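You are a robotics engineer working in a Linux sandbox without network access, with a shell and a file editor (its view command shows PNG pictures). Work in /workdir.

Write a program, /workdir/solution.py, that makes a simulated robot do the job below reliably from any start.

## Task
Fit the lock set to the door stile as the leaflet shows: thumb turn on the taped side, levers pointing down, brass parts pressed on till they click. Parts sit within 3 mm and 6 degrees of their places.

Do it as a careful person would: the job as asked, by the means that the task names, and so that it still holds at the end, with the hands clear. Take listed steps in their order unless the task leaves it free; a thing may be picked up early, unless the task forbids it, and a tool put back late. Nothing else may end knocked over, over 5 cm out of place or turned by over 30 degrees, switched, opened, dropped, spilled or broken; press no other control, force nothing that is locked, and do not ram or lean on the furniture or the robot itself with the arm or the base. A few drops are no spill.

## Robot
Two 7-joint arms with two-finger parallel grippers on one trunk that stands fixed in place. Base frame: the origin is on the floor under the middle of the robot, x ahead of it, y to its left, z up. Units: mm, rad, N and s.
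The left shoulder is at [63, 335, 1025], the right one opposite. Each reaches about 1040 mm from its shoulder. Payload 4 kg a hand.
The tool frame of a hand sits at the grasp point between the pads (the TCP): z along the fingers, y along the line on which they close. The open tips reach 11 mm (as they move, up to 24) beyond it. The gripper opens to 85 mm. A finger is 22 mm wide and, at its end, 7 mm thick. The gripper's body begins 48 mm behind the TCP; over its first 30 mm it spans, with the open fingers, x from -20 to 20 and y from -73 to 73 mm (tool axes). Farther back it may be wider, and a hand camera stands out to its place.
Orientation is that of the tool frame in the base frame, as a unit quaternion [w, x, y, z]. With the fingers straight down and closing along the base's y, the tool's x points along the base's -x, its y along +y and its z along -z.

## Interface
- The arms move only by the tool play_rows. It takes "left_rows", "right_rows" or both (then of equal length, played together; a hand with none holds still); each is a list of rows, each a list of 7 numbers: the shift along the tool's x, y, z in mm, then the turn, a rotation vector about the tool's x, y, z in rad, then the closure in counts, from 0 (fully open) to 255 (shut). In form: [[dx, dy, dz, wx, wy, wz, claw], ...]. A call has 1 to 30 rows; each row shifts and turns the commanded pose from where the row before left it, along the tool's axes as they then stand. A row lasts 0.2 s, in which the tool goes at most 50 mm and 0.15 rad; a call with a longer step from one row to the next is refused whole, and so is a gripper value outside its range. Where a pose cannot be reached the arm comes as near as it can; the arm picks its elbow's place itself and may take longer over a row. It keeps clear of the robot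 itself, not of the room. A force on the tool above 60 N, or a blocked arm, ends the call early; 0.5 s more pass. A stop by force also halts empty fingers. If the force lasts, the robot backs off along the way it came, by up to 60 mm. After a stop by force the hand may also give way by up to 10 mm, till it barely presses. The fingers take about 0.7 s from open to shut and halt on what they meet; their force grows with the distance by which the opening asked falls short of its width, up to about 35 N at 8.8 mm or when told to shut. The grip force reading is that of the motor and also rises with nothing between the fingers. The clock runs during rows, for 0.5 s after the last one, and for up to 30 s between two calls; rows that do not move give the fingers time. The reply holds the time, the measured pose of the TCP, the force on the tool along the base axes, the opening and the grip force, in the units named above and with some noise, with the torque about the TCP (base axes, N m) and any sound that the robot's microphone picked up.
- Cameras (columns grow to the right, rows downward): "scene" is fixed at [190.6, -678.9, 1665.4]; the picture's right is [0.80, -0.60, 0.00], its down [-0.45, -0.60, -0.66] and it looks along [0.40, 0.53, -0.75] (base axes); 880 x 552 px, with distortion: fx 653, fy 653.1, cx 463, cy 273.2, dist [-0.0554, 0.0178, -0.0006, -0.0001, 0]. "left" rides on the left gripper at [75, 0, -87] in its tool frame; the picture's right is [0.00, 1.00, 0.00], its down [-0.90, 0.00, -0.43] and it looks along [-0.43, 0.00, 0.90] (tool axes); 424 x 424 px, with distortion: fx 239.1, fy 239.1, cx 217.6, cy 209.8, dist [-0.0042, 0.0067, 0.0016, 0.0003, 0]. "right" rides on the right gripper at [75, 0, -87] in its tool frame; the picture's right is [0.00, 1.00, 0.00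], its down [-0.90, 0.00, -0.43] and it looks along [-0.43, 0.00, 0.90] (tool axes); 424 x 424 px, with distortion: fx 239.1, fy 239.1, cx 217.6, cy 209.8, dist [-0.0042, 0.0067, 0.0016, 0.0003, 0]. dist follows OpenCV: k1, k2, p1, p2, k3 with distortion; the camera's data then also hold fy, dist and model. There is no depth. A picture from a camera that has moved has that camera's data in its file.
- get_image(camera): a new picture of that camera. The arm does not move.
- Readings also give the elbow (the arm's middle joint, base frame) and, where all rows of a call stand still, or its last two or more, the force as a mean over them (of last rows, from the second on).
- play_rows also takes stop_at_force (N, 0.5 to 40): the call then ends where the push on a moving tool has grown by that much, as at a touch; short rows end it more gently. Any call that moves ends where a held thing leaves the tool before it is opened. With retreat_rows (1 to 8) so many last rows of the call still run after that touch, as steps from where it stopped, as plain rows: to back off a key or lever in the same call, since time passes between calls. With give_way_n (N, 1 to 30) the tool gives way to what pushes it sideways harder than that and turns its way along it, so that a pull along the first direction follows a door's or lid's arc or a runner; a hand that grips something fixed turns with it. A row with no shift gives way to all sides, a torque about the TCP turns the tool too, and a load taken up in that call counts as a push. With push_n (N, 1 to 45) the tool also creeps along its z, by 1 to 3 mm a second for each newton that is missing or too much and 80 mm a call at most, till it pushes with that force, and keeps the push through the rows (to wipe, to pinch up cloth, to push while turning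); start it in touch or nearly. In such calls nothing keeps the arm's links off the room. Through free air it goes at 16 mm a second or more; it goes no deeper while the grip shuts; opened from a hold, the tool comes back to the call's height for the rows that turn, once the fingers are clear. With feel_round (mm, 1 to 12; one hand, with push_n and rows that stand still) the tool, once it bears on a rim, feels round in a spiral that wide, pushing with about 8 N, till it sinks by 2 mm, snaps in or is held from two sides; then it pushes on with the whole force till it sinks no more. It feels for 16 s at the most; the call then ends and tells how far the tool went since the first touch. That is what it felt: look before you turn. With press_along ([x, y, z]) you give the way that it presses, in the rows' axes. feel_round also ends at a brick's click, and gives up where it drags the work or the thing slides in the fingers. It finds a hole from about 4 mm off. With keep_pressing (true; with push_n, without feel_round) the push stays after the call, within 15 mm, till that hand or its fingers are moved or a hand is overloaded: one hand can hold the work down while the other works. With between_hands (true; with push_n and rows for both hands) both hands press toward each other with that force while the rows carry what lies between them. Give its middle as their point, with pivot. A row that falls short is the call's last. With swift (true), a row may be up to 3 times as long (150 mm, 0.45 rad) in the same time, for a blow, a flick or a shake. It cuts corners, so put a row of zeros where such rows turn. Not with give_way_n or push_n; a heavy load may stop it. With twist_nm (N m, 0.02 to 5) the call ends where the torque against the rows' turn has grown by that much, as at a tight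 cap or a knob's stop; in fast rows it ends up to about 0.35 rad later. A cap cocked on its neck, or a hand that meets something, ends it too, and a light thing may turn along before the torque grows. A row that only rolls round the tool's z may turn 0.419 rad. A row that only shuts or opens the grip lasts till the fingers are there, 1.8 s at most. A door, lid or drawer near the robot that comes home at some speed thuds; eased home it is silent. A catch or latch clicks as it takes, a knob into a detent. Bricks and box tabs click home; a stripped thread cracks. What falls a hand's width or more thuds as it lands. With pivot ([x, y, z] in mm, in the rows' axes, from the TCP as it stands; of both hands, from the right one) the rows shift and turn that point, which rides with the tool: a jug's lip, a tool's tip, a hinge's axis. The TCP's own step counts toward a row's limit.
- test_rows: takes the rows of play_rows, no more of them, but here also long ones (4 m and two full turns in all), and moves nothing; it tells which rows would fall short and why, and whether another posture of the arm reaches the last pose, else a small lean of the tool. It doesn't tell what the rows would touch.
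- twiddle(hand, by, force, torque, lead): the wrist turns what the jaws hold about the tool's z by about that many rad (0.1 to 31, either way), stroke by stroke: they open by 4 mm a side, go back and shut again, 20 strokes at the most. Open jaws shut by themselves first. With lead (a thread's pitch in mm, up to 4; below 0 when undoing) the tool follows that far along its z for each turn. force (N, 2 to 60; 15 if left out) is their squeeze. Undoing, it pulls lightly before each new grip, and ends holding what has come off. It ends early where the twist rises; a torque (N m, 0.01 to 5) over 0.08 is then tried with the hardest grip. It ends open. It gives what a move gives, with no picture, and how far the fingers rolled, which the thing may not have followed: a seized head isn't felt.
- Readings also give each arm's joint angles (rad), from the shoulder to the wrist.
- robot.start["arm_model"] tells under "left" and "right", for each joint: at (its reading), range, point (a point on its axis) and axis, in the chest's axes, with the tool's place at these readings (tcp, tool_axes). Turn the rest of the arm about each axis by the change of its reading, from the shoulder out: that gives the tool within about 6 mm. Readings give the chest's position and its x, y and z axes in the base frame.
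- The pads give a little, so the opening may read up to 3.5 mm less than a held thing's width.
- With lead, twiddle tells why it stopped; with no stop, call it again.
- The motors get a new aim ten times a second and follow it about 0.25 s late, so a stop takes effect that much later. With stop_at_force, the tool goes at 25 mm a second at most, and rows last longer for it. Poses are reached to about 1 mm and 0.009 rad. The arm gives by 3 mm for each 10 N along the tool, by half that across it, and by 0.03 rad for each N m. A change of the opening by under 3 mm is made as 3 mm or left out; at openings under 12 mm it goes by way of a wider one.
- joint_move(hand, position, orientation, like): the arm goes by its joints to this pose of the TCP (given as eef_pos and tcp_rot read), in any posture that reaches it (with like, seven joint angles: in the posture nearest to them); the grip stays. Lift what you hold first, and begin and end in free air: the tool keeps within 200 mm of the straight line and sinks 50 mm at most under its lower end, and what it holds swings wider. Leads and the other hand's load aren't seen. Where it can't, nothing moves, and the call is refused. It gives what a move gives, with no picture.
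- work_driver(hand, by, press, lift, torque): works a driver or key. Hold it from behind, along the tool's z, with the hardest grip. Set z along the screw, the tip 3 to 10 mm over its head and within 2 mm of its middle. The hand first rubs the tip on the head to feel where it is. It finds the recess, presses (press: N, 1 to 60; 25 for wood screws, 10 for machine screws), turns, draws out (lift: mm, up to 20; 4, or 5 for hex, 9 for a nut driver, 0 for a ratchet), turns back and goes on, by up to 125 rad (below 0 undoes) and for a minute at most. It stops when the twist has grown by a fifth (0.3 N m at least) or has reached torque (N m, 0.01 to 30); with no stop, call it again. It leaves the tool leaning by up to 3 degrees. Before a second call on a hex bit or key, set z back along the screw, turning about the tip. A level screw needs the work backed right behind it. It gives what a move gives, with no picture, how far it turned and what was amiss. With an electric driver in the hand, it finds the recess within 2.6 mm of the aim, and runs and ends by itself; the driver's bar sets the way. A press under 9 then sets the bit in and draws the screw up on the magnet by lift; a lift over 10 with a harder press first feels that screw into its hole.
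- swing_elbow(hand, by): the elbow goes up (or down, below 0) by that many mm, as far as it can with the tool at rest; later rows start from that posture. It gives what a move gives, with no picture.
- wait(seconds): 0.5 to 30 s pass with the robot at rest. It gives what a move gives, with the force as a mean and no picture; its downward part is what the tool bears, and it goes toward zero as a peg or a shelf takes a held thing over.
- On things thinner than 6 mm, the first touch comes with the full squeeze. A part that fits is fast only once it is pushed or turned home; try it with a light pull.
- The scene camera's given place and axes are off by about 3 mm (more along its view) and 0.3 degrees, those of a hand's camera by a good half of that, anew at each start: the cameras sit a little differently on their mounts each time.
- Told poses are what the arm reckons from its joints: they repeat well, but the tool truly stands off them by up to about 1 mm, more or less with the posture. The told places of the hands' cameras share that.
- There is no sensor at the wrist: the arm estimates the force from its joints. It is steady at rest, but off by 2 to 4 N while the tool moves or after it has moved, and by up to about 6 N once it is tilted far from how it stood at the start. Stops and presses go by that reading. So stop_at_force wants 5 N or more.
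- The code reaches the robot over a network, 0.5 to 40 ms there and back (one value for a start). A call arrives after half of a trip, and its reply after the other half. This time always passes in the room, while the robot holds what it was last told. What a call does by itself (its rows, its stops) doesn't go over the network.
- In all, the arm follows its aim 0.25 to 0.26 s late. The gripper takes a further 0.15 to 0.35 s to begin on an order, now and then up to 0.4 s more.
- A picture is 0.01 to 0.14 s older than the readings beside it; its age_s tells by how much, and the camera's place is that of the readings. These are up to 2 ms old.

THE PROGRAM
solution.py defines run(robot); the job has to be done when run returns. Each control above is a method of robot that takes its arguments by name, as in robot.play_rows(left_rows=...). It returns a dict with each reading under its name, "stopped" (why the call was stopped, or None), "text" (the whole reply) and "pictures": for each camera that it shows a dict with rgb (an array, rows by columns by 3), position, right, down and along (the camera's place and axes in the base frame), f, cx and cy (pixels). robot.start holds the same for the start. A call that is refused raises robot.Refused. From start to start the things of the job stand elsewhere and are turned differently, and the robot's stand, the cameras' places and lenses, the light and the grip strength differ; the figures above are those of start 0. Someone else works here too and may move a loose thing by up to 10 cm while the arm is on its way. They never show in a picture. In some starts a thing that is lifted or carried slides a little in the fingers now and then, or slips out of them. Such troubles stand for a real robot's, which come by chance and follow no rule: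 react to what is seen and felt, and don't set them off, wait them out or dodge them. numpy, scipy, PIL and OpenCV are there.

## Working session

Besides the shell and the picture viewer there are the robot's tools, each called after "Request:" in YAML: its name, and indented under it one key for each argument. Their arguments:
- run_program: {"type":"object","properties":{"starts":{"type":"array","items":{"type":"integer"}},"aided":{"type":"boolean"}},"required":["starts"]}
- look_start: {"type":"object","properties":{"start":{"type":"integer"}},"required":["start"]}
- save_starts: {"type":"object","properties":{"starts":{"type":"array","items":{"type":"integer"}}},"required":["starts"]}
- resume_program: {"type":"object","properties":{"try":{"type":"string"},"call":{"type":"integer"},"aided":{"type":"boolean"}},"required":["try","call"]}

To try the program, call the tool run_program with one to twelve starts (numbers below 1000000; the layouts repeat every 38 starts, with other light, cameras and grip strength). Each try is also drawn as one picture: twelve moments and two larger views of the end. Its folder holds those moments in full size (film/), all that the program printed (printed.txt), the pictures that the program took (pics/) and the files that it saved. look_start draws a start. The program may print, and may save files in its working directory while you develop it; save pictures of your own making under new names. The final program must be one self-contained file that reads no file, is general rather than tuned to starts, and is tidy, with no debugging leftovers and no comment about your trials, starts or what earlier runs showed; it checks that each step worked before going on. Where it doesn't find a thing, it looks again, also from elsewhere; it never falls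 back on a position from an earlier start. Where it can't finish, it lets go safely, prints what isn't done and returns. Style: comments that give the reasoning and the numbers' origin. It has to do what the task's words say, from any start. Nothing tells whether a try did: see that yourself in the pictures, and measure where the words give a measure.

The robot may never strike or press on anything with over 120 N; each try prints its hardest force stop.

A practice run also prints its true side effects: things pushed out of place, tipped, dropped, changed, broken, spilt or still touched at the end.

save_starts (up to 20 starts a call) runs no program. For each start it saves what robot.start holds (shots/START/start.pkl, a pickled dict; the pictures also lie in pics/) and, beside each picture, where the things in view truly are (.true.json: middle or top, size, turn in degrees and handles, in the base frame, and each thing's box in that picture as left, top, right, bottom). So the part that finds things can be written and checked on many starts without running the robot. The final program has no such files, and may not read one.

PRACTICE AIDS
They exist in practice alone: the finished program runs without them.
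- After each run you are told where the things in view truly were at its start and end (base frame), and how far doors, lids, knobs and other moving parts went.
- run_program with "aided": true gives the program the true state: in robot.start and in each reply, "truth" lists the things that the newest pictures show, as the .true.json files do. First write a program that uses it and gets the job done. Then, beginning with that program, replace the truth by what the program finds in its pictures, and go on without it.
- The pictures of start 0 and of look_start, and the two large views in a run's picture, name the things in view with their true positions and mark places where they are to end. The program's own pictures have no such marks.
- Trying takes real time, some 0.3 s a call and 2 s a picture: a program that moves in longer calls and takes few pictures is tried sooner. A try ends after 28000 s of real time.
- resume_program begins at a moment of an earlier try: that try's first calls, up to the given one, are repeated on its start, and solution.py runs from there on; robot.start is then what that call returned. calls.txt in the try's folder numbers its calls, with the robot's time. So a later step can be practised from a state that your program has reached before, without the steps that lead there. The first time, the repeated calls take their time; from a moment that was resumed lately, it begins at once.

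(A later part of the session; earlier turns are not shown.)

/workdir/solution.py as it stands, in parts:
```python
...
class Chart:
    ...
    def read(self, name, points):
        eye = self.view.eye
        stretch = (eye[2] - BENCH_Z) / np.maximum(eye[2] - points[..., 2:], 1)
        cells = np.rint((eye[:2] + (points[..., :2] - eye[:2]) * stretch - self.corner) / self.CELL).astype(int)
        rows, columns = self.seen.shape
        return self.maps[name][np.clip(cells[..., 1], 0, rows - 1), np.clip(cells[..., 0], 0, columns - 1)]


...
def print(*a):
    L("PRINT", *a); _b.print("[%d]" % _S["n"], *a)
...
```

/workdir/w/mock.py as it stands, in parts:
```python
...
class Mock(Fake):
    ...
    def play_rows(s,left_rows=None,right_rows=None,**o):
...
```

```bash
cd /workdir; cat src/d_models.py; cat w/log.py; cat w/xbase.py w/x1.py; ls runs | tail -30
```

```text
# ---------------------------------------------------------------------------
# What the things look like.  Sizes were measured in calibrated pictures.
# ---------------------------------------------------------------------------

BENCH_Z, STILE_TOP = 740.0, 920.0

# The hand camera in the tool frame, as specified; the real one sits 1 to 2 mm off.
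MOUNT = aim((75.0, 0.0, -87.4), (-0.4301, 0.0, 0.9028), Y)

# Edges of one open finger and of the palm (tool frame), on which the camera is calibrated.
HAND_EDGES = [
    [(-10.84, 42.72, 5.92), (-10.71, 42.61, -24.88)], [(6.69, 42.76, 11.64), (-5.17, 42.65, 11.40)],
    [(11.28, 48.15, 7.95), (11.09, 41.88, 7.81)], [(10.92, 44.25, 6.15), (11.11, 44.11, -24.97)],
    [(11.08, 49.31, -1.50), (11.14, 49.21, -24.96)], [(11.12, 48.52, -26.05), (11.13, 44.20, -26.05)],
    [(17.60, 30.02, -48.12), (17.60, 20.65, -59.07)], [(11.56, 14.64, -48.88), (11.55, 7.81, -48.87)],
    [(11.09, 6.95, -48.82), (11.07, 0.44, -50.57)], [(11.10, 15.17, -49.10), (11.10, 15.17, -51.14)]]
OPEN_HAND = [Path(*np.multiply(edge, (1, side, 1))) for edge in HAND_EDGES for side in (1, -1)]


def tip_reach(width):
    """How far the finger tips stand beyond the TCP: they swing on 57 mm links, from 11 to 24 mm."""
    return np.sqrt(57.15 ** 2 - (width / 2 - 4.9) ** 2) - 32.6


def hand_shape(width):
    """What the gripper hides from a camera at an opening."""
    half, tip = width / 2, tip_reach(width)
    parts = [Box((-12, 12), (-16, 16), (-90, -48)), Box((-15, 15), (-40, 40), (-90, -53))]
    for side in (1, -1):
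        knuckle = np.array([0, side * (half + 7.8), tip - 44])
        link = aim(knuckle, (0, side * 12.7, -77) - knuckle, X)
        parts += [Box((-11, 11), (side * half, side * (half + 7)), (tip - 38, tip)),
                  Box((-8, 8), (side * (half + 6), side * (half + 14)), (tip - 38, tip - 5)),
                  Box((-18, 18), (-7, 7), (-7, 57), link),
                  Box((-14, 14), (side * (half + 10), side * 75), (-90, tip - 36))]
    return parts


# What else of a hand stands in the way of the other hand's camera: its body, camera and module.
HAND_BODY = [Rod((0, 0, -75), (0, 0, -330), 42), Box((-57, 97), (-23, 23), (-120, -80)),
             Box((0, 80), (-55, 55), (-170, -140))]
WRIST_BALLS = np.array([(0, 0, -230, 39), (0, 0, -265, 39)], float)


def finger_balls(width):
    """The fingers as balls (x, y, z, radius in the tool frame), for keeping clear."""
    half, tip, balls = width / 2, tip_reach(width), []
    for side in (1, -1):
        balls += [(x, side * (half + 3.5), tip - z, 3.5) for x in (-7.5, 0, 7.5) for z in (3.5, 12, 22, 34)]
        balls += [(0, side * (half + 7), tip - z, 8) for z in (13, 24, 34)]
    return np.array(balls, float)


def palm_balls(width):
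    """The rest of the hand: knuckles, body, camera and wrist."""
    half, tip = width / 2, tip_reach(width)
    balls = [(0, 0, z, 39) for z in (-125, -160, -195)] + [(80, 0, -98, 22), (-43, 0, -102, 23), (0, 0, -68, 20)]
    for side in (1, -1):
        balls += [(x, side * (half + y), tip - 47, 9) for x in (-9, 9) for y in (8, 23)]
        balls += [(0, side * 58, -68 - 0.2 * width, 14), (0, side * 28, -80, 20), (57, side * 30, -158, 26)]
    return np.vstack([balls, WRIST_BALLS])


def hand_balls(width):
    return np.vstack([finger_balls(width), palm_balls(width)])


# The stile: origin in the middle of its top, x away from the taped end, the tape on the -y face.
HALF_THICK, BOSS_HEIGHT, BOSS_Z = 22.0, 7.0, -57.0
LEVER_X, TURN_X = -39.0, 39.0
BOSSES = {LEVER_X: (21.5, 6.8), TURN_X: (16.5, 4.9)}  # radius and bore radius
STILE_WOOD = [Box((-130, 130), (-22, 22), (-180, -6), drawn=False),
              window((-130, 130), (-22, 22), 0), window((-90.6, 90.6), (-12.5, 12.5), 0),
              Path((-124, -22, -105), (-124, -22, 0), (-124, -4, 0), (-98, -4, 0), (-98, -22, 0),
                   (-98, -22, -105), (-124, -22, -105))]
for _side in (1, -1):
    STILE_WOOD += [Box((-130, 130), (_side * 12.5, _side * 22), (-7, 0), drawn=False),
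                   Box((_side * 90.6, _side * 130), (-22, 22), (-7, 0), drawn=False),
                   Path((-130, _side * 22, 0), (-130, _side * 22, -180)),
                   Path((130, _side * 22, 0), (130, _side * 22, -180))]
MORTISE = [window((-62.4, 62.4), (-7.8, 7.8), -6)]


def seat(side, x):
    """The frame on a face (side 1 or -1) at a boss, in the stile's frame: z outward, x up."""
    return aim((x, side * HALF_THICK, BOSS_Z), side * Y, Z)


def boss(side, x):
    radius, bore = BOSSES[x]
    foot, face = apply(seat(side, x), [(0, 0, 0), (0, 0, BOSS_HEIGHT)])
    return [Rod(foot, face, radius, rims=(1,)), Ring(face, Y, bore)]


STILE = STILE_WOOD + MORTISE + [piece for s in (1, -1) for x in BOSSES for piece in boss(s, x)]

BENCH = Box((-250, 450), (-675, 675), (-220, -180))
# The wall to the right of the bench, and the one behind it with the bench's back board.
WALLS = [Box((-1000, 600), (-900, -700), (-900, 900)), Box((470, 600), (-900, 900), (-900, 900)),
         Box((430, 470), (-675, 675), (-180, -90))]
BRACKETS = [Box((x - 21, x + 21), ys, zs) for x in (-100, 100)
            for ys, zs in (((-47, 47), (-180, -175)), ((-25, 25), (-180, -143)))]

# The leaflet: origin under the middle of its lower edge, x toward its easel.
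SHEET_FRAME = turn(Y, 32 * DEG)
LEAFLET = [Box((0, 2), (-212, 212), (0, 305), SHEET_FRAME), Box((0, 300), (-212, 212), (0, 2), drawn=False)]

# The rest for the faceplate and the spindles, and the lock's holder: origins on the bench.
REST = [Box((-85, 85), (-60, 60), (0, 8))] + [Box((-85, 85), (18 * s, 26 * s), (8, 20)) for s in (1, -1)]
HOLDER = [Box((-75, 75), (8 * s, 30 * s), (0, 40)) for s in (1, -1)]

# Lock and faceplate: origin in the middle of the plate's top, x toward the dead bolt.
LOCK = [Box((-89.5, 89.5), (-11.8, 11.8), (-3, 0)), Box((22.8, 54.8), (-4.8, 4.8), (0, 20)),
        window((-49.5, -27.5), (-6, 6), 0), Box((-49.5, -27.5), (-6, 6), (0, 5), drawn=False),
        Box((-61, 61), (-7, 7), (-81, -3))]
HUBS = [Path(*[(x + half * i, 7 * side, BOSS_Z + 3 + half * j) for i, j in ((1, 1), (1, -1), (-1, -1), (-1, 1), (1, 1))])
        for x, half in ((LEVER_X, 4.5), (TURN_X, 3.5)) for side in (1, -1)]
FACEPLATE = [Box((-89.5, 89.5), (-12, 12), (-3, 0)),
             window((-50.2, -27.3), (-6.4, 6.4), 0), window((22.4, 55.5), (-5.1, 5.1), 0)]

# Spindles: origin in the middle, z along them.
LONG_SPINDLE = [Box((-4, 4), (-4, 4), (-52.5, 52.5))]
SHORT_SPINDLE = [Box((-3, 3), (-3, 3), (-36.5, 36.5))]

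# Parts for the faces: origin in the middle of the back, z outward, x up once they are fitted.
ROSE = [Rod((0, 0, 0), (0, 0, 9.4), 25.1), Ring((0, 0, 10), Z, 6.3)]
INDICATOR = [Rod((0, 0, 0), (0, 0, 9.2), 20.1), Rod((0, 0, 9), (0, 0, 20.6), 11.8, rims=(1,)),
             Ring((0, 0, 21), Z, 9.3)]
THUMB_TURN = [Rod((0, 0, 0), (0, 0, 9.2), 20.1), Rod((0, 0, 9), (0, 0, 19.6), 8.8, rims=(1,)),
              Box((-14.7, 14.7), (-3.8, 3.8), (19.6, 36.3))]
NECK = 48.2  # from the lever's socket to the axis of its handle
LEVER = [Rod((0, 0, 0), (0, 0, 38), 9.4, rims=(0,)), Rod((-11, 0, NECK), (-100, 0, NECK), 9.4, rims=(1,)),
         Rod((0, 0, 36), (-13, 0, NECK + 1), 9.4, drawn=False)]




# ======== development logging (never part of the final program) ========
import time as _time, pickle as _pickle, traceback as _tb, builtins as _b
np.set_printoptions(precision=1, suppress=True, linewidth=200)
_LOG = open("log.txt", "w"); _S = {"n": 0, "depth": 0, "rig": None, "pics": [], "job": None}
def L(*a):
    r = _S["rig"]
    _b.print("%4d %5.0f %s" % (_S["n"], r.reading["time"] if r else 0, " " * _S["depth"]) + " ".join(str(x) for x in a), file=_LOG, flush=True)
def print(*a):
    L("PRINT", *a); _b.print("[%d]" % _S["n"], *a)
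def _d(D): return "%s %s" % (D[:3, 3], rotvec(D) / DEG)
def _wrap(cls, name, before=None, after=None):
    f = getattr(cls, name)
    def g(*a, **k):
        if before: L(name, before(*a, **k))
        _S["depth"] += 1
        try: r = f(*a, **k)
        finally: _S["depth"] -= 1
        if after: L(name, "->", after(r, *a, **k))
        return r
    setattr(cls, name, g)
_order = Rig.order
def _order2(self, arm, control, **a):
    _S["rig"] = self; _S["n"] += 1
    try: return _order(self, arm, control, **a)
    except self.robot.Refused as e: _S["n"] -= 1; L("REFUSED", str(e)[:40], arm.name, np.round(arm.joints,2).tolist(), np.round(a.get("like", 0),2).tolist(), np.round(arm.other.joints,2).tolist()); raise
    finally:
        r = self.reading
        if r.get("truth"): _S["truth"] = r["truth"]
        if r.get("heard") or (r.get("stopped") and "as was asked" not in r["stopped"]): L("#", arm.name, control, r.get("heard"), r.get("stopped"))
        if "feel_round" in a: L("#", [l for l in r["text"].split("\n") if not l.startswith(("left_", "right_", "chest", "time", "stops so"))])
Rig.order = _order2
_picture = Rig.picture
def _picture2(self, c):
    _S["rig"] = self; _S["n"] += 1; r = self.robot.get_image(camera=c); _S["truth"] = r.get("truth"); return r["pictures"][c]
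Rig.picture = _picture2
_view = Arm.view
def _view2(self, p):
    v = _view(self, p); job = _S["job"]; v.n = len(_S["pics"])
    _S["pics"].append(dict(n=_S["n"], arm=self.name, frame=v.frame, tool=v.screens[0][1], width=self.width, stile=job.bench.stile, truth=_S.get("truth"),
        parts=[(q.kind.name, q.at, q.held if q.arm is self else None, q.place) for q in job.bench.parts]))
    _pickle.dump(_S["pics"], open("views.pkl", "wb")); return v
Arm.view = _view2
def _truth(part):
    t = [q for q in (_S.get("truth") or []) if isinstance(q, dict) and q.get("name", "").endswith(part.kind.name)]
    return [(q["centre"], q["yaw"], q["tilt"]) for q in t]
def _grip(p): return "%s w%.0f #%d" % (p.arm.name, p.grip.width, p.kind.grips.index(p.grip)) if p.arm else "-"
_wrap(Job, "do", lambda s, st: "======== " + st.title + " cpu %.0f" % _time.process_time())
_wrap(Bench, "survey", None, lambda r, s: "%s leaflet %s " % (_d(s.stile), None if s.leaflet is None else s.leaflet[:2, 3]) + " ".join("%s%s" % (p.kind.name, None if p.at is None else p.spot[:2, 3]) for p in s.parts))
_wrap(Bench, "find", lambda s, p: p.last, lambda r, s, p: (p.spot[:2, 3], (p.kind.lies + p.kind.falls).index(p.lie), _truth(p)))
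_wrap(Bench, "refresh", None, lambda r, s, v, p, anew: ("pic%d" % v.n, None if p.at is None else (p.spot[:3, 3], round(yaw_of(p.spot) / DEG)), _truth(p)))
_sighting = Bench.sighting
def _sighting2(self, kind, lie, chart, spot, twins):
    r = _sighting(self, kind, lie, chart, spot, twins)
    if r[1] > 0.2 or _S["depth"] > 2: L("sight", kind.name, (kind.lies + kind.falls).index(lie), r[0][:2, 3], "%.2f" % r[1])
    return r
Bench.sighting = _sighting2
_wrap(Planner, "pick", None, lambda r, s, at: r and "%.1f %s #%d z%s" % (r[0], r[1].name, s.kind.grips.index(r[2]), r[3][:3, 2]))
_wrap(Job, "pick", lambda s, p, pl: "", lambda r, s, p, pl: _grip(p))
_wrap(Job, "grasp", None, lambda r, s, p, arm, g, at: "width %.1f F%s off %s" % (arm.width, arm.force, _d(p.held @ g.T)))
_C={'lock':(0,0,-30),'faceplate':(0,0,-1.5),'long spindle':(0,0,0),'short spindle':(0,0,0),'indicator':(0,0,10.5),'thumb turn':(0,0,18.2),'rose':(0,0,5),'lever':(-45,0,29)}
_S["cases"]=[]
def _case(**k): _S["cases"].append(k); _pickle.dump(_S["cases"], open("cases.pkl", "wb"))
def _near(part, p):
    t = _truth(part); return min(t, key=lambda t: np.linalg.norm(t[0] - p)) if t else None
_hp = held_pose
def held_pose(part, view, tool, slack, screens):
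    r = _hp(part, view, tool, slack, screens); held = inv(tool) @ r; c = _C[part.kind.name]; t = _near(part, apply(r, c))
    _case(f="held", pic=view.n, kind=part.kind.name, width=part.grip.width, armw=part.arm.width, held=part.held, tool=tool, at=part.arm.at, slack=slack, stile=screens[0][1] if screens else None, truth=t, out=held, nominal=inv(part.grip.T))
    L("held_pose pic%d w%.1f off %s %s" % (view.n, part.arm.width, _d(held @ part.grip.T), _S["fits"]), "" if t is None else "err %s tilt %s/%.0f" % (apply(inv(part.arm.at), t[0]) - apply(held, c), t[2], np.arccos(np.clip(r[2, 2], -1, 1)) / DEG))
    return r
_so = stands_out
def stands_out(bench, part):
    r = "lost"
    try: r = _so(bench, part); return r
    finally:
        t = _near(part, part.last); n = len(_S["pics"]) - 1
        _case(f="out", pic=n, kind=part.kind.name, place=part.place, truth=t, out=r, hands=[(a.name, a.at, a.width) for a in bench.rig.arms])
        L("stands_out pic%d %s %s %s" % (n, r if r == "lost" else round(r, 1), _S["fits"], t))
_si = stile_in
def stile_in(bench, views, screens=()):
    r = _si(bench, views, screens); L("sight stile pic%d %s %s" % (views[-1].n, _d(r), _S["fits"][-1])); return r
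_wrap(Job, "centre_spindle", lambda s, p, pl: _state(p.arm), lambda r, s, p, pl: _state(p.arm))
for _n in ("hand_over", "set_down", "back_up", "secure", "recover"): _wrap(Job, _n, lambda *a: "")
def _ins(s, p, st, goal): _S["goal"] = (s, p, goal); return _grip(p)
_wrap(Job, "insert", _ins)
_lu = Job.line_up
def _lu2(s, p, goal): _S["place"] = _lu(s, p, goal); return _S["place"]
Job.line_up = _lu2
def _state(arm):
    s, p, goal = _S.get("goal") or (None, None, None)
    if p is None or p.arm is not arm or "place" not in _S: return "%s at %s F%s w%.1f" % (arm.name, arm.at[:3, 3], arm.force - arm.idle_force, arm.width)
    G = _S["place"]
    sp = [(q["name"][0], q["centre"][1]) for q in (_S.get("truth") or []) if isinstance(q, dict) and "spindle" in q["name"] and abs(q["centre"][2] - 863) < 3]
    return "%s F%s w%.1f %s" % (_d(inv(G) @ arm.at @ p.held), (arm.force - arm.idle_force) @ G[:3, :3], arm.width, sp)
_wrap(Arm, "creep", None, lambda r, arm, *a: "%s %s" % (r, _state(arm)))
_wrap(Arm, "push", None, lambda r, arm, way, f: "%s %s" % (f, _state(arm)))
_wrap(Arm, "rub", None, lambda r, arm, way, f, **k: "%s %s %s" % (f, k or "", _state(arm)))
_wrap(Arm, "tare", None, lambda r, arm: "%s %s" % (arm.idle_force, _state(arm)))
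_wrap(Arm, "travel", None, lambda r, arm, T, then=(), ask=True: "%s %s q%s" % (arm.name, T[:3, 3].round(), arm.joints))
_fit = fit
def fit(*a, **k):
    r = _fit(*a, **k); _S["fits"] = (_S.get("fits") or [])[-1:] + [round(r[1], 2)]; return r
_init = Job.__init__
def _init2(self, robot): _S["job"] = self; _init(self, robot); _S["rig"] = self.rig
Job.__init__ = _init2
_run = run
def run(robot):
    try: _run(robot)
    except Exception: L(_tb.format_exc()); _b.print(_tb.format_exc()[-600:])
    L("END", [(q["name"], q["centre"]) for q in _S.get("truth") or []])
    _b.print("time", _S["rig"].reading["time"], "calls", _S["n"], "cpu %.0f" % _time.process_time())
import numpy as np
from scipy.spatial.transform import Rotation as Rot
class E:
    def __init__(s, robot, hand="right"):
        s.robot, s.r, s.hand = robot, robot.start, hand
        s.p0 = s.p(); s.R0 = s.R(); s.F0 = np.array(s.r[hand + "_ft_force"]); s.T0 = np.array(s.r[hand + "_wrist_torque"])
        s.claw = 255
    def p(s): return np.array(s.r[s.hand + "_eef_pos"])
    def R(s):
        w, x, y, z = s.r[s.hand + "_tcp_rot"]; return Rot.from_quat([x, y, z, w]).as_matrix()
    def h(s): return 27.8 - (s.p() - s.p0)[1]
    def move(s, d=(0, 0, 0), w=(0, 0, 0), n=1, rest=0, about=None, **o):
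        R = s.R(); row = np.r_[np.array(d, float) @ R / n, np.array(w, float) @ R / n, s.claw].tolist()
        if about is not None: o["pivot"] = ((np.array(about) - s.p()) @ R).tolist()
        s.r = s.robot.play_rows(**{s.hand + "_rows": [row] * n + [[0] * 6 + [s.claw]] * rest}, **o)
        return s.r["stopped"]
    def mid(s): return np.array([581, (-32 - s.h() - 52.5) / 2, 863])
    def sp(s): return [q["centre"][1] for q in s.r.get("truth") or [] if isinstance(q, dict) and "long" in q["name"]]
    def show(s, tag):
        f = lambda v, k=1: " ".join("%.*f" % (k, x) for x in v)
        d = s.p() - s.p0
        print(tag, "h%.1f" % s.h(), "xz", f(d[[0, 2]]), "sp", s.sp(), "F", f(s.r[s.hand + "_ft_force"] - s.F0, 0), "T", f(s.r[s.hand + "_wrist_torque"] - s.T0, 2),
              "a", f(Rot.from_matrix(s.R() @ s.R0.T).as_rotvec() * 57.3), s.r.get("heard") or "", "S" if s.r["stopped"] else "")
def run(robot):
    e = E(robot)
    robot.get_image(camera="right")
    out = []
    for i in range(36):
        e.move((0, 0.2, 0), rest=1)
        out.append("%.2f:%.0f:%.0f" % (e.p()[1] - e.p0[1], [q["centre"][1] for q in e.r["truth"] if "short" in q["name"]][0], (e.r["right_ft_force"] - e.F0)[1]))
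    print(" ".join(out))
020_start501
020_start502
020_start503
020_start504
020_start505
020_start506
020_start507
020_start508
020_start509
020_start510
020_start511
021_start506
022_start506
023_start506
024_start506
025_start506
026_start506
027_start506
028_start512
028_start513
028_start514
028_start515
028_start516
028_start517
028_start518
028_start519
028_start520
028_start521
028_start522
028_start523
```

```bash
cd /workdir; for s in 512 513 514 515 516 517 520 521; do echo "== $s"; n=$(grep -n "centre_spindle" runs/028_start$s/log.txt | head -1 | cut -d: -f1); sed -n "$((n-5)),$((n+4))p" runs/028_start$s/log.txt | grep -v -E "travel|sight" | cut -c1-5,12-170; done
```

```text
== 512
 943   held_pose pic117 w18.7 off [ 0.7  0.1 -1.6] [ 0.   0.6 -0.1] [0.81, 0.81] err [-0.7 -0.5 -0.2] tilt 90/90
 953   tare -> [ 0.6 -1.4 -2.1] [-0.2 -0.3 27.8] [ 0.3 -0.3  0.2] F[0. 0. 0.] w18.7 [('l', -96.0), ('s', -98.0)]
 954   creep -> False [0.6 0.  3.3] [ 0.3 -0.3  0.2] F[ 0.4 -0.6 -1.2] w18.7 [('l', -96.0), ('s', -98.0)]
 954   centre_spindle [0.6 0.  3.3] [ 0.3 -0.3  0.2] F[ 0.4 -0.6 -1.2] w18.7 [('l', -96.0), ('s', -98.0)]
 963   centre_spindle -> [-0.   0.7  4.6] [-0.6  0.   0.2] F[-0.3 -7.2  2.7] w18.7 [('l', -102.0), ('s', -98.0)]
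 964    # right play_rows snap None
 964   push -> 24 [-0.3 -1.1 -0.8] [-0.6  0.1  0.4] F[ 0.8 -4.1 20.9] w18.7 [('l', -102.0), ('s', -98.0)]
 966  secure 
== 513
 746   held_pose pic104 w18.7 off [-0.8 -0.1 -0.1] [-0.  -0.1  0.1] [0.75, 0.75] err [-0.1  0.4 -1.2] tilt 90/90
 756   tare -> [ 0.7 -2.   0.6] [-0.1  0.6 27.9] [ 0.2  0.2 -0.4] F[0. 0. 0.] w18.7 [('l', 46.0), ('s', 51.0)]
 757   creep -> False [-0.2 -0.1  3.7] [ 0.2  0.1 -0.3] F[ 1.6 -0.2  1.5] w18.7 [('l', 46.0), ('s', 51.0)]
 757   centre_spindle [-0.2 -0.1  3.7] [ 0.2  0.1 -0.3] F[ 1.6 -0.2  1.5] w18.7 [('l', 46.0), ('s', 51.0)]
 766   centre_spindle -> [-1.1  1.3  2.1] [-0.5  0.1  0.2] F[ 0.6 -9.6  4.2] w18.7 [('l', 51.0), ('s', 51.0)]
 767    # left play_rows snap stopped in row 9 (left hand): the force on the tool changed by as much as was asked; the commanded pose now lies on the row's line, as
 767   push -> 24 [-1.5  0.6 -0.4] [-0.3  0.2  0.3] F[ 0.  -2.4  3.4] w18.7 [('l', 50.0), ('s', 51.0)]
 769  secure 
== 514
 831   held_pose pic110 w18.9 off [ 1.8  0.  -1.5] [-0.  -0.3  0. ] [0.8, 0.8] err [-1.9 -0.2 -0.5] tilt 90/90
 836   tare -> [ 1.5  4.3 -2.4] [ 0.1 -0.2 28. ] [-0.2  0.1 -0.1] F[0. 0. 0.] w18.9 [('l', -46.0), ('s', -48.0)]
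 837   creep -> False [-0.3 -0.2  2.6] [ 0.   0.1 -0. ] F[0.8 0.7 1.1] w18.9 [('l', -46.0), ('s', -48.0)]
 837   centre_spindle [-0.3 -0.2  2.6] [ 0.   0.1 -0. ] F[0.8 0.7 1.1] w18.9 [('l', -46.0), ('s', -48.0)]
 846   centre_spindle -> [-0.6  1.6  4.9] [-0.6  0.2 -0. ] F[ 0.  -5.4  5.1] w18.9 [('l', -47.0), ('s', -48.0)]
 847    # right play_rows snap None
 847   push -> 24 [-0.4 -0.2  0.3] [-0.6  0.4  0.2] F[ 4.2 -0.9 23.6] w18.9 [('l', -47.0), ('s', -48.0)]
 849  secure 
== 515
 732   held_pose pic100 w18.7 off [-1.8 -0.1 -0.8] [-0.   0.8  0.3] [0.82, 0.82] err [ 2.   0.2 -0.6] tilt 90/90
 735   tare -> [-2.  -3.2  1.6] [-0.1 -0.1 27.8] [-0.1  0.   0.1] F[0. 0. 0.] w18.7 [('l', -54.0), ('s', -50.0)]
 736   creep -> False [-0.5  0.6  3.9] [0.1 0.5 0. ] F[-1.9  0.5  2.8] w18.7 [('l', -54.0), ('s', -50.0)]
 736   centre_spindle [-0.5  0.6  3.9] [0.1 0.5 0. ] F[-1.9  0.5  2.8] w18.7 [('l', -54.0), ('s', -50.0)]
 745   centre_spindle -> [-0.2  2.1  3.9] [-0.5  0.2  0.1] F[-2.4 -5.   5.7] w18.7 [('l', -54.0), ('s', -50.0)]
 746    # left play_rows snap stopped in row 9 (left hand): the force on the tool changed by as much as was asked; the commanded pose now lies on the row's line, as
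 746   push -> 24 [-1.5  1.  -0. ] [-0.2  0.1  0.2] F[-0.7  0.   5.1] w18.7 [('l', -54.0), ('s', -50.0)]
 748  secure 
== 516
 704   held_pose pic96 w18.9 off [ 1.   0.2 -0.4] [ 0.   0.6 -0.6] [0.79, 0.79] err [-0.2 -0.1 -0.4] tilt 90/91
 713   tare -> [4.  0.3 2.1] [-0.6 -0.1 28. ] [0.1 0.1 0.1] F[0. 0. 0.] w18.9 [('l', -46.0), ('s', -49.0)]
 714   creep -> False [-0.2 -0.6  2.9] [0.1 0.1 0.1] F[ 0.3 -0.   0.4] w18.9 [('l', -46.0), ('s', -49.0)]
 714   centre_spindle [-0.2 -0.6  2.9] [0.1 0.1 0.1] F[ 0.3 -0.   0.4] w18.9 [('l', -46.0), ('s', -49.0)]
 723   centre_spindle -> [0.3 0.9 5.1] [-0.9  0.1  0.1] F[ 0.5 -6.6  3.6] w18.9 [('l', -51.0), ('s', -49.0)]
 724   push -> 24 [ 0.2 -0.3 -0.1] [-0.6  0.1  0.3] F[ 0.9 -1.8 20.4] w18.9 [('l', -51.0), ('s', -49.0)]
 725    # right play_rows snap None
 725   push -> 38 [ -0.9  -0.5 -20.8] [-0.1  0.3  0.3] F[ 1.7 -1.5 24.8] w18.9 [('l', -51.0), ('s', -49.0)]
== 517
 734   held_pose pic99 w18.9 off [ 0.7  0.1 -0.5] [ 0.   0.2 -0.2] [0.75, 0.75] err [-0.   0.6  0.3] tilt 90/90
 740   tare -> [-2.4  0.7 -2.3] [ 0.3  0.  28.1] [ 0.1 -0.1 -0. ] F[0. 0. 0.] w18.9 [('l', -96.0), ('s', -99.0)]
 741   creep -> False [ 0.2 -0.1  2.9] [ 0.1 -0.1 -0. ] F[0.5 0.3 1.2] w18.9 [('l', -96.0), ('s', -99.0)]
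 741   centre_spindle [ 0.2 -0.1  2.9] [ 0.1 -0.1 -0. ] F[0.5 0.3 1.2] w18.9 [('l', -96.0), ('s', -99.0)]
 750   centre_spindle -> [-0.   2.2  5.2] [-0.6  0.1  0. ] F[ 0.5 -6.8  2.8] w18.9 [('l', -99.0), ('s', -99.0)]
 751    # right play_rows snap None
 751   push -> 24 [ 0.1  0.4 -0.8] [-0.7  0.3  0.4] F[ 2.  -2.7 22.1] w18.9 [('l', -99.0), ('s', -99.0)]
 753  secure 
== 520
 691   held_pose pic94 w18.8 off [ 0.6 -0.2 -1.2] [-0.  -0.1  0.6] [0.68, 0.67] err [-0.1 -0.1 -0.9] tilt 90/90
 701   tare -> [-2.1 -1.1  2.2] [ 0.1 -0.  28.5] [ 0.1 -0.1 -0.2] F[0. 0. 0.] w18.8 [('l', -54.0), ('s', -48.0)]
 702   creep -> True [-0.5  0.2 15. ] [ 0.1 -0.1 -0.2] F[-0.5 -1.2  0.2] w18.8 [('l', -53.0), ('s', -48.0)]
 703   creep -> False [-0.1 -0.4  3.6] [-0.1  0.  -0.2] F[ 0.5 -0.4  1.2] w18.8 [('l', -54.0), ('s', -48.0)]
 703   centre_spindle [-0.1 -0.4  3.6] [-0.1  0.  -0.2] F[ 0.5 -0.4  1.2] w18.8 [('l', -54.0), ('s', -48.0)]
 712   centre_spindle -> [-1.3  0.4  2.6] [-0.6  0.2 -0.2] F[ 0.8 -8.1  5. ] w18.8 [('l', -48.0), ('s', -48.0)]
 713    # left play_rows snap stopped in row 9 (left hand): the force on the tool changed by as much as was asked; the commanded pose now lies on the row's line, as
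 713   push -> 24 [-1.6 -0.8 -0.5] [-0.3  0.1 -0. ] F[ 0.8 -1.9  1.7] w18.8 [('l', -49.0), ('s', -48.0)]
 715  secure 
== 521
 731   held_pose pic97 w18.8 off [-0.3 -0.2 -1. ] [ 0.  -0.2  0.6] [0.67, 0.67] err [-0.2  0.4 -1. ] tilt 90/90
 741   tare -> [-0.4 -0.2  0.2] [ 0.2 -0.1 27.7] [ 0.1 -0.1  0.1] F[0. 0. 0.] w18.8 [('l', -4.0), ('s', 2.0)]
 742   creep -> False [-0.1  0.2  3.5] [ 0.  -0.2  0. ] F[ 0.4 -0.6  0.6] w18.8 [('l', -4.0), ('s', 2.0)]
 742   centre_spindle [-0.1  0.2  3.5] [ 0.  -0.2  0. ] F[ 0.4 -0.6  0.6] w18.8 [('l', -4.0), ('s', 2.0)]
 751   centre_spindle -> [-1.   0.8  2.2] [-0.7 -0.   0. ] F[ 1.  -8.   3.8] w18.8 [('l', 2.0), ('s', 2.0)]
 752    # left play_rows snap stopped in row 9 (left hand): the force on the tool changed by as much as was asked; the commanded pose now lies on the row's line, as
 752   push -> 24 [-0.5 -0.1 -5. ] [-0.3 -0.1  0.4] F[-0.4  0.3 -1.4] w18.8 [('l', 1.0), ('s', 2.0)]
 754  secure 
```

```bash
cd /workdir; sed -n '730,745p' runs/028_start515/calls.txt | cut -c1-260; grep -n "survey" runs/028_start515/log.txt | cut -c1-120; grep END runs/028_start515/log.txt | cut -c1-600
cat > w/x2.py <<'EOF'
import numpy as np
from scipy.spatial.transform import Rotation as Rot
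HAND, H0 = "left", 3.9
def run(robot):
    side = 1 if HAND == "left" else -1
    S = {"r": robot.start}
    def p(): return np.array(S["r"][HAND + "_eef_pos"])
    def R():
        w, x, y, z = S["r"][HAND + "_tcp_rot"]; return Rot.from_quat([x, y, z, w]).as_matrix()
    p0, R0 = p(), R()
    def h(): return H0 + side * (p() - p0)[1]
    def T(): return np.array(S["r"][HAND + "_wrist_torque"])
    def F(): return np.array(S["r"][HAND + "_ft_force"])
    def move(d=(0, 0, 0), w=(0, 0, 0), n=1, rest=2, about=None, **o):
        r = R(); row = np.r_[np.array(d, float) @ r / n, np.array(w, float) @ r / n, 255].tolist()
        if about is not None: o["pivot"] = (np.array(about) @ r).tolist()
        S["r"] = robot.play_rows(**{HAND + "_rows": [row] * n + [[0] * 6 + [255]] * rest}, **o)
    def sp(): return [q["centre"][1] for q in S["r"].get("truth") or [] if isinstance(q, dict) and "long" in q["name"]][0]
    def to(height):
        for _ in range(4):
            if abs(h() - height) > 0.5: move((0, side * (height - h()), 0), n=3)
    move(); T0, F0 = T(), F()
    about = (0, -side * 37, 0)
    for c in (0.105, -0.105, 0.08, 0.13, -0.13, 0.16, -0.16, 0.105, -0.105, 0.13, -0.13, 0.19):
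        s0, h0 = sp(), h()
        move(w=(0, 0, c), n=4, about=about)
        a, t, f, s1, h1 = Rot.from_matrix(R() @ R0.T).as_rotvec()[2], (T() - T0)[2], F() - F0, sp(), h()
        to(h0 + 4.5)
        s2, f2, t2, h2 = sp(), F() - F0, (T() - T0)[2], h()
        to(H0 - 0.5)
        s3 = sp()
        move(w=(0, 0, -c), n=4, about=about)
        print("c%.2f a%.3f T%.2f Fx%.0f s %.0f %.0f %.0f %.0f %.0f h %.1f %.1f %.1f F%.0f,%.0f T%.2f T0 %.2f" % (c, a, t, f[0], s0, s1, s2, s3, sp(), h0, h1, h2, f2[0], f2[1], t2, (T() - T0)[2]), S["r"].get("heard") or "")
EOF
cp w/x2.py solution.py
```

```text
730 1160.5 s get_image
731 1161.6 s play_rows
732 1161.6 s get_image
733 1162.5 s play_rows
734 1163.5 s play_rows
735 1164.6 s play_rows
736 1167.3 s play_rows
737 1168.4 s play_rows
738 1169.3 s play_rows
739 1170.4 s play_rows
740 1171.3 s play_rows
741 1172.3 s play_rows
742 1173.2 s play_rows
743 1174.3 s play_rows
744 1175.2 s play_rows
745 1176.7 s play_rows
51:  10    37 survey -> [569.9 -49.7 919.6] [0. 0. 0.] leaflet [ 791.9 -307.9] lock[489.5 349.1] long spindle[ 563.7 -40
 754  1197 END [('mortise lock', [570.0, -50.0, 887.0]), ('long spindle', [531.0, -54.0, 863.0]), ('short spindle', [609.0, -50.0, 863.0]), ('lock faceplate', [570.0, -50.0, 919.0]), ('lever rose', [531.0, -23.0, 863.0]), ('lever rose', [531.0, -77.0, 863.0]), ('red indicator', [609.0, -17.0, 863.0]), ('thumb turn', [609.0, -91.0, 863.0]), ('door lever', [530.0, -111.0, 818.0]), ('door lever', [530.0, 11.0, 818.0]), ('lock holder', [491.0, 349.0, 760.0]), ('parts rest', [567.0, -413.0, 750.0])]
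```

Request:
resume_program:
  try: "028_start515"
  call: 736
  aided: true

```text
start 515: the program ran to its end; ended at 1325 s after 101 calls; force stops 0; side effects: ls lever1 is still touched; picture: runs/029_start515/film.png
truly, at the start (base frame, mm): mortise lock middle [491.0, 349.0, 799.0], turned -61.0 degrees; long spindle middle [563.0, -411.0, 764.0], turned -125.0 degrees; short spindle middle [514.0, -376.0, 763.0], turned -125.0 degrees; lock faceplate middle [612.0, -445.0, 761.0], turned -35.0 degrees; lever rose middle [387.0, -55.0, 745.0], turned 28.0 degrees; lever rose middle [513.0, -152.0, 745.0], turned 127.0 degrees; red indicator middle [610.0, 9.0, 750.0], turned 104.0 degrees; thumb turn middle [384.0, -162.0, 758.0], turned -22.0 degrees; door lever middle [412.0, 85.0, 749.0], turned -172.0 degrees; door lever middle [507.0, -254.0, 749.0], turned -179.0 degrees; lock holder middle [491.0, 349.0, 760.0], turned -61.0 degrees
truly, at the end (base frame, mm): mortise lock middle [570.0, -50.0, 887.0], turned -90.0 degrees; long spindle middle [531.0, -54.0, 863.0], turned 90.0 degrees; lock faceplate middle [570.0, -50.0, 919.0], turned -90.0 degrees; lever rose middle [531.0, -23.0, 863.0], turned -180.0 degrees; lever rose middle [531.0, -77.0, 863.0], turned 0.0 degrees; red indicator middle [609.0, -17.0, 863.0], turned 0.0 degrees; thumb turn middle [609.0, -91.0, 863.0], turned -3.0 degrees; door lever middle [530.0, -111.0, 818.0], turned 180.0 degrees; door lever middle [530.0, 14.0, 819.0], turned 142.0 degrees; lock holder middle [491.0, 349.0, 760.0], turned -61.0 degrees
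c0.10 a0.098 T-0.84 Fx5 s -54 -54 -53 -54 -54 h 3.8 4.7 8.2 F3,-5 T-0.22 T0 -0.04 
c-0.10 a-0.088 T0.14 Fx-1 s -54 -53 -53 -53 -54 h 1.4 2.4 5.2 F3,-5 T0.04 T0 -0.17 
c0.08 a0.068 T-0.73 Fx1 s -54 -54 -53 -54 -54 h 2.2 2.7 6.6 F2,-5 T-0.06 T0 -0.40 
c0.13 a0.115 T-0.76 Fx2 s -54 -54 -51 -53 -53 h 1.9 2.5 5.8 F2,-4 T-0.34 T0 0.18 
c-0.13 a-0.115 T0.30 Fx-2 s -53 -53 -51 -54 -54 h 2.4 4.4 7.1 F0,-4 T0.01 T0 -0.19 
c0.16 a0.151 T-0.63 Fx4 s -54 -54 -51 -54 -54 h 2.6 2.5 7.0 F3,-7 T-0.19 T0 -0.13 
c-0.16 a-0.147 T0.27 Fx-3 s -54 -53 -51 -54 -54 h 2.3 3.4 6.7 F-0,-3 T-0.16 T0 -0.38 
c0.10 a0.096 T-0.53 Fx2 s -54 -54 -50 -54 -54 h 3.1 3.9 8.2 F1,-1 T-0.41 T0 -0.10 
c-0.10 a-0.102 T0.07 Fx-2 s -54 -54 -50 -54 -54 h 3.6 3.6 8.2 F0,-6 T-0.25 T0 -0.14 
c0.13 a0.123 T-0.49 Fx1 s -54 -54 -51 -54 -54 h 2.8 3.6 7.5 F1,-4 T-0.40 T0 -0.22 
c-0.13 a-0.117 T0.01 Fx-3 s -54 -54 -50 -54 -54 h 3.1 3.6 8.2 F-2,-1 T-0.25 T0 -0.17 
c0.19 a0.181 T-0.54 Fx0 s -54 -54 -51 -54 -54 h 3.1 2.9 7.6 F-2,1 T-0.06 T0 -0.08
```

```bash
cd /workdir; sed -i 's/for c in (.*):/for c in CS:/; s/^HAND, H0 = .*/HAND, H0, CS = "left", 3.9, (0.16, 0.105, 0.16)/; s/Fx%.0f s/Fx%.0f,%.0f s/; s/t, f\[0\], s0/t, f[0], f[2], s0/' w/x2.py; cp w/x2.py solution.py
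```

```text
(no output)
```

Request:
resume_program:
  try: "028_start515"
  call: 736
  aided: true

```text
start 515: the program ran to its end; ended at 1215 s after 31 calls; force stops 0; side effects: ls lever1 is still touched; picture: runs/030_start515/film.png
truly, at the start (base frame, mm): mortise lock middle [491.0, 349.0, 799.0], turned -61.0 degrees; long spindle middle [563.0, -411.0, 764.0], turned -125.0 degrees; short spindle middle [514.0, -376.0, 763.0], turned -125.0 degrees; lock faceplate middle [612.0, -445.0, 761.0], turned -35.0 degrees; lever rose middle [387.0, -55.0, 745.0], turned 28.0 degrees; lever rose middle [513.0, -152.0, 745.0], turned 127.0 degrees; red indicator middle [610.0, 9.0, 750.0], turned 104.0 degrees; thumb turn middle [384.0, -162.0, 758.0], turned -22.0 degrees; door lever middle [412.0, 85.0, 749.0], turned -172.0 degrees; door lever middle [507.0, -254.0, 749.0], turned -179.0 degrees; lock holder middle [491.0, 349.0, 760.0], turned -61.0 degrees
truly, at the end (base frame, mm): mortise lock middle [570.0, -50.0, 887.0], turned -90.0 degrees; long spindle middle [531.0, -53.0, 863.0], turned 90.0 degrees; lock faceplate middle [570.0, -50.0, 919.0], turned -90.0 degrees; lever rose middle [531.0, -23.0, 863.0], turned -180.0 degrees; lever rose middle [531.0, -77.0, 863.0], turned 0.0 degrees; red indicator middle [609.0, -17.0, 863.0], turned 0.0 degrees; thumb turn middle [609.0, -91.0, 863.0], turned -3.0 degrees; door lever middle [530.0, -111.0, 818.0], turned 180.0 degrees; door lever middle [529.0, 15.0, 819.0], turned 154.0 degrees; lock holder middle [491.0, 349.0, 760.0], turned -61.0 degrees
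c0.16 a0.150 T-0.61 Fx3,-2 s -54 -54 -51 -54 -54 h 3.8 4.1 9.5 F2,-4 T-0.13 T0 -0.03 
c0.10 a0.093 T-0.42 Fx2,0 s -54 -54 -51 -51 -52 h 0.7 0.4 4.6 F3,-4 T0.00 T0 0.26 
c0.16 a0.146 T-0.74 Fx3,-1 s -52 -51 -50 -52 -53 h 1.5 2.6 6.1 F5,-4 T-0.42 T0 -0.10
```

```bash
cd /workdir; for s in 512 513 514 515 516 517 520 521; do echo "== $s $(grep END runs/028_start$s/log.txt | grep -o "'mortise lock', [^)]*")"; n=$(grep -n "centre_spindle" runs/028_start$s/log.txt | head -1 | cut -d: -f1); sed -n "$((n-12)),$((n-2))p" runs/028_start$s/log.txt | grep -E "sight stile|held_pose" | tail -3| cut -c12-170; done; python3 - <<'EOF'
import pickle, numpy as np
np.set_printoptions(precision=1, suppress=True)
for s in (512,513,514,515,516,517,520,521):
    c=[c for c in pickle.load(open(f'runs/028_start{s}/cases.pkl','rb')) if c['f']=='held'][-1]
    print(s, c['truth'])
EOF
```

```text
== 512 'mortise lock', [570.0, -100.0, 887.0]
  sight stile pic116 [ 569.8 -100.2  920.5] [ 0.2 -0.1 -0.3] 0.79
  sight stile pic117 [ 569.7 -100.1  919.9] [-0.   0.  -0.1] 0.68
  held_pose pic117 w18.7 off [ 0.7  0.1 -1.6] [ 0.   0.6 -0.1] [0.81, 0.81] err [-0.7 -0.5 -0.2] tilt 90/90
== 513 'mortise lock', [520.0, 50.0, 887.0]
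  sight stile pic103 [520.6  49.7 921. ] [-0.3  0.3  0.3] 0.68
  sight stile pic104 [520.5  51.1 919.9] [ 0.1 -0.   0.2] 0.54
  held_pose pic104 w18.7 off [-0.8 -0.1 -0.1] [-0.  -0.1  0.1] [0.75, 0.75] err [-0.1  0.4 -1.2] tilt 90/90
== 514 'mortise lock', [570.0, -50.0, 887.0]
  sight stile pic109 [570.1 -48.8 921.6] [ 0.3 -0.1 -0. ] 0.77
  sight stile pic110 [570.3 -49.3 919.6] [-0.1  0.   0.3] 0.69
  held_pose pic110 w18.9 off [ 1.8  0.  -1.5] [-0.  -0.3  0. ] [0.8, 0.8] err [-1.9 -0.2 -0.5] tilt 90/90
== 515 'mortise lock', [570.0, -50.0, 887.0]
  sight stile pic99 [569.1 -49.9 919.3] [-0.2 -0.   0.1] 0.65
  sight stile pic100 [571.1 -50.1 919.9] [-0.   0.1  0.1] 0.62
  held_pose pic100 w18.7 off [-1.8 -0.1 -0.8] [-0.   0.8  0.3] [0.82, 0.82] err [ 2.   0.2 -0.6] tilt 90/90
== 516 'mortise lock', [670.0, -50.0, 887.0]
  sight stile pic95 [669.  -49.8 919.1] [ 0.2 -0.   0. ] 0.78
  sight stile pic96 [668.4 -50.6 919.8] [ 0.  -0.  -0.1] 0.72
  held_pose pic96 w18.9 off [ 1.   0.2 -0.4] [ 0.   0.6 -0.6] [0.79, 0.79] err [-0.2 -0.1 -0.4] tilt 90/91
== 517 'mortise lock', [570.0, -99.0, 887.0]
  sight stile pic98 [ 570.4 -100.1  919.9] [ 0.2 -0.  -0. ] 0.81
  sight stile pic99 [ 570.6 -100.6  918.7] [-0.  -0.   0.1] 0.58
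  held_pose pic99 w18.9 off [ 0.7  0.1 -0.5] [ 0.   0.2 -0.2] [0.75, 0.75] err [-0.   0.6  0.3] tilt 90/90
== 520 'mortise lock', [620.0, -50.0, 887.0]
  sight stile pic93 [620.6 -51.1 921.1] [-0.3  0.2 -0.1] 0.69
  sight stile pic94 [621.3 -50.9 919.5] [-0.  -0.   0.1] 0.54
  held_pose pic94 w18.8 off [ 0.6 -0.2 -1.2] [-0.  -0.1  0.6] [0.68, 0.67] err [-0.1 -0.1 -0.9] tilt 90/90
== 521 'mortise lock', [570.0, 1.0, 887.0]
  sight stile pic96 [570.1  -0.7 920.4] [-0.3  0.   0.1] 0.66
  sight stile pic97 [571.1   0.1 920.9] [ 0. -0.  0.] 0.44
  held_pose pic97 w18.8 off [-0.3 -0.2 -1. ] [ 0.  -0.2  0.6] [0.67, 0.67] err [-0.2  0.4 -1. ] tilt 90/90
512 ([530.0, -189.0, 817.0], 59.0, 90)
513 ([479.0, 138.0, 819.0], -142.0, 90)
514 ([531.0, -138.0, 817.0], -135.0, 90)
515 ([530.0, 38.0, 819.0], -134.0, 90)
516 ([630.0, -140.0, 816.0], 116.0, 90)
517 ([532.0, -189.0, 817.0], 175.0, 90)
520 ([581.0, 38.0, 819.0], -133.0, 90)
521 ([530.0, 89.0, 817.0], -129.0, 90)
```

```bash
cd /workdir; python3 - <<'EOF'
s=open('w/x2.py').read()
a=s.index("    about = (0, -side * 37, 0)")
s=s[:a]+'''    for c, z, dx, dz in CS:
        about = (0, -side * (45 - z), 0)
        s0, h0 = sp(), h()
        move((dx, 0, dz), w=(0, 0, c), n=4, about=about)
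        a, f, s1, h1 = Rot.from_matrix(R() @ R0.T).as_rotvec()[2], F() - F0, sp(), h()
        to(h0 + 4.5)
        s2, f2, h2 = sp(), F() - F0, h()
        to(H0 - 1.0)
        s3 = sp()
        move((-dx, 0, -dz), w=(0, 0, -c), n=4, about=about)
        print("c%.2f z%d d%.1f,%.1f a%.3f F%.0f,%.0f s %.0f %.0f %.0f %.0f %.0f h %.1f %.1f %.1f F%.0f,%.0f x%.1f" % (c, z, dx, dz, a, f[0], f[2], s0, s1, s2, s3, sp(), h0, h1, h2, f2[0], f2[1], (p() - p0)[0]), S["r"].get("heard") or "")
'''
s=s.replace('(0.16, 0.105, 0.16)','[(0.15,22,0,0),(0.15,22,1.5,0),(0.15,22,-1.5,0),(0.15,22,0,1.5),(0.15,22,0,-1.5),(0.15,32,0,0),(0.15,32,1.5,0),(0.15,32,-1.5,0),(0.15,8,0,0),(0.15,8,1.5,0),(0.15,8,-1.5,0),(0.2,26,0,0),(0.2,26,1.5,0),(0.2,26,-1.5,0)]')
open('w/x2.py','w').write(s)
EOF
cp w/x2.py solution.py
```

```text
(no output)
```

Request:
resume_program:
  try: "028_start515"
  call: 736
  aided: true

```text
start 515: the program ran to its end; ended at 1370 s after 129 calls; force stops 0; side effects: ls lever1 is still touched; picture: runs/031_start515/film.png
truly, at the start (base frame, mm): mortise lock middle [491.0, 349.0, 799.0], turned -61.0 degrees; long spindle middle [563.0, -411.0, 764.0], turned -125.0 degrees; short spindle middle [514.0, -376.0, 763.0], turned -125.0 degrees; lock faceplate middle [612.0, -445.0, 761.0], turned -35.0 degrees; lever rose middle [387.0, -55.0, 745.0], turned 28.0 degrees; lever rose middle [513.0, -152.0, 745.0], turned 127.0 degrees; red indicator middle [610.0, 9.0, 750.0], turned 104.0 degrees; thumb turn middle [384.0, -162.0, 758.0], turned -22.0 degrees; door lever middle [412.0, 85.0, 749.0], turned -172.0 degrees; door lever middle [507.0, -254.0, 749.0], turned -179.0 degrees; lock holder middle [491.0, 349.0, 760.0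], turned -61.0 degrees
truly, at the end (base frame, mm): mortise lock middle [570.0, -50.0, 887.0], turned -90.0 degrees; long spindle middle [531.0, -54.0, 863.0], turned 90.0 degrees; lock faceplate middle [570.0, -50.0, 919.0], turned -90.0 degrees; lever rose middle [531.0, -23.0, 863.0], turned -180.0 degrees; lever rose middle [531.0, -77.0, 863.0], turned 0.0 degrees; red indicator middle [609.0, -17.0, 863.0], turned 0.0 degrees; thumb turn middle [609.0, -91.0, 863.0], turned -3.0 degrees; door lever middle [530.0, -111.0, 818.0], turned 180.0 degrees; door lever middle [528.0, 14.0, 819.0], turned 164.0 degrees; lock holder middle [491.0, 349.0, 760.0], turned -61.0 degrees
c0.15 z22 d0.0,0.0 a0.138 F-1,-2 s -54 -54 -51 -54 -54 h 3.8 4.4 8.3 F1,-6 x0.5 
c0.15 z22 d1.5,0.0 a0.130 F-2,-2 s -54 -54 -50 -51 -52 h 1.0 0.5 5.1 F-1,-6 x0.7 
c0.15 z22 d-1.5,0.0 a0.136 F-0,-2 s -52 -51 -49 -52 -53 h 2.6 2.2 7.7 F5,-7 x0.5 
c0.15 z22 d0.0,1.5 a0.137 F1,-4 s -53 -53 -50 -52 -53 h 1.3 1.5 5.9 F3,-6 x0.8 
c0.15 z22 d0.0,-1.5 a0.137 F1,-0 s -53 -53 -49 -53 -53 h 1.6 0.8 6.3 F1,-4 x0.4 
c0.15 z32 d0.0,0.0 a0.135 F-1,2 s -53 -53 -50 -53 -53 h 1.8 1.9 6.1 F-2,-4 x0.6 
c0.15 z32 d1.5,0.0 a0.127 F-4,0 s -53 -54 -50 -51 -51 h 1.5 1.0 5.9 F-2,-4 x0.6 
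c0.15 z32 d-1.5,0.0 a0.133 F1,-0 s -51 -51 -49 -52 -53 h 2.1 2.3 6.9 F3,-7 x0.5 
c0.15 z8 d0.0,0.0 a0.138 F3,-1 s -53 -53 -50 -53 -54 h 1.9 1.9 6.9 F4,-8 x0.7 
c0.15 z8 d1.5,0.0 a0.138 F1,-2 s -54 -54 -50 -54 -54 h 1.9 1.5 7.1 F4,-8 x0.4 
c0.15 z8 d-1.5,0.0 a0.145 F7,-1 s -54 -54 -52 -54 -54 h 1.3 1.9 6.1 F8,-6 x0.1 
c0.20 z26 d0.0,0.0 a0.178 F0,1 s -54 -54 -51 -52 -53 h 0.2 -0.0 4.4 F-3,-1 x0.2 
c0.20 z26 d1.5,0.0 a0.176 F-2,2 s -53 -53 -49 -53 -54 h 3.0 2.6 7.2 F-2,-6 x0.3 
c0.20 z26 d-1.5,0.0 a0.189 F1,1 s -54 -54 -51 -54 -54 h 3.0 3.0 7.3 F3,-5 x0.5
```

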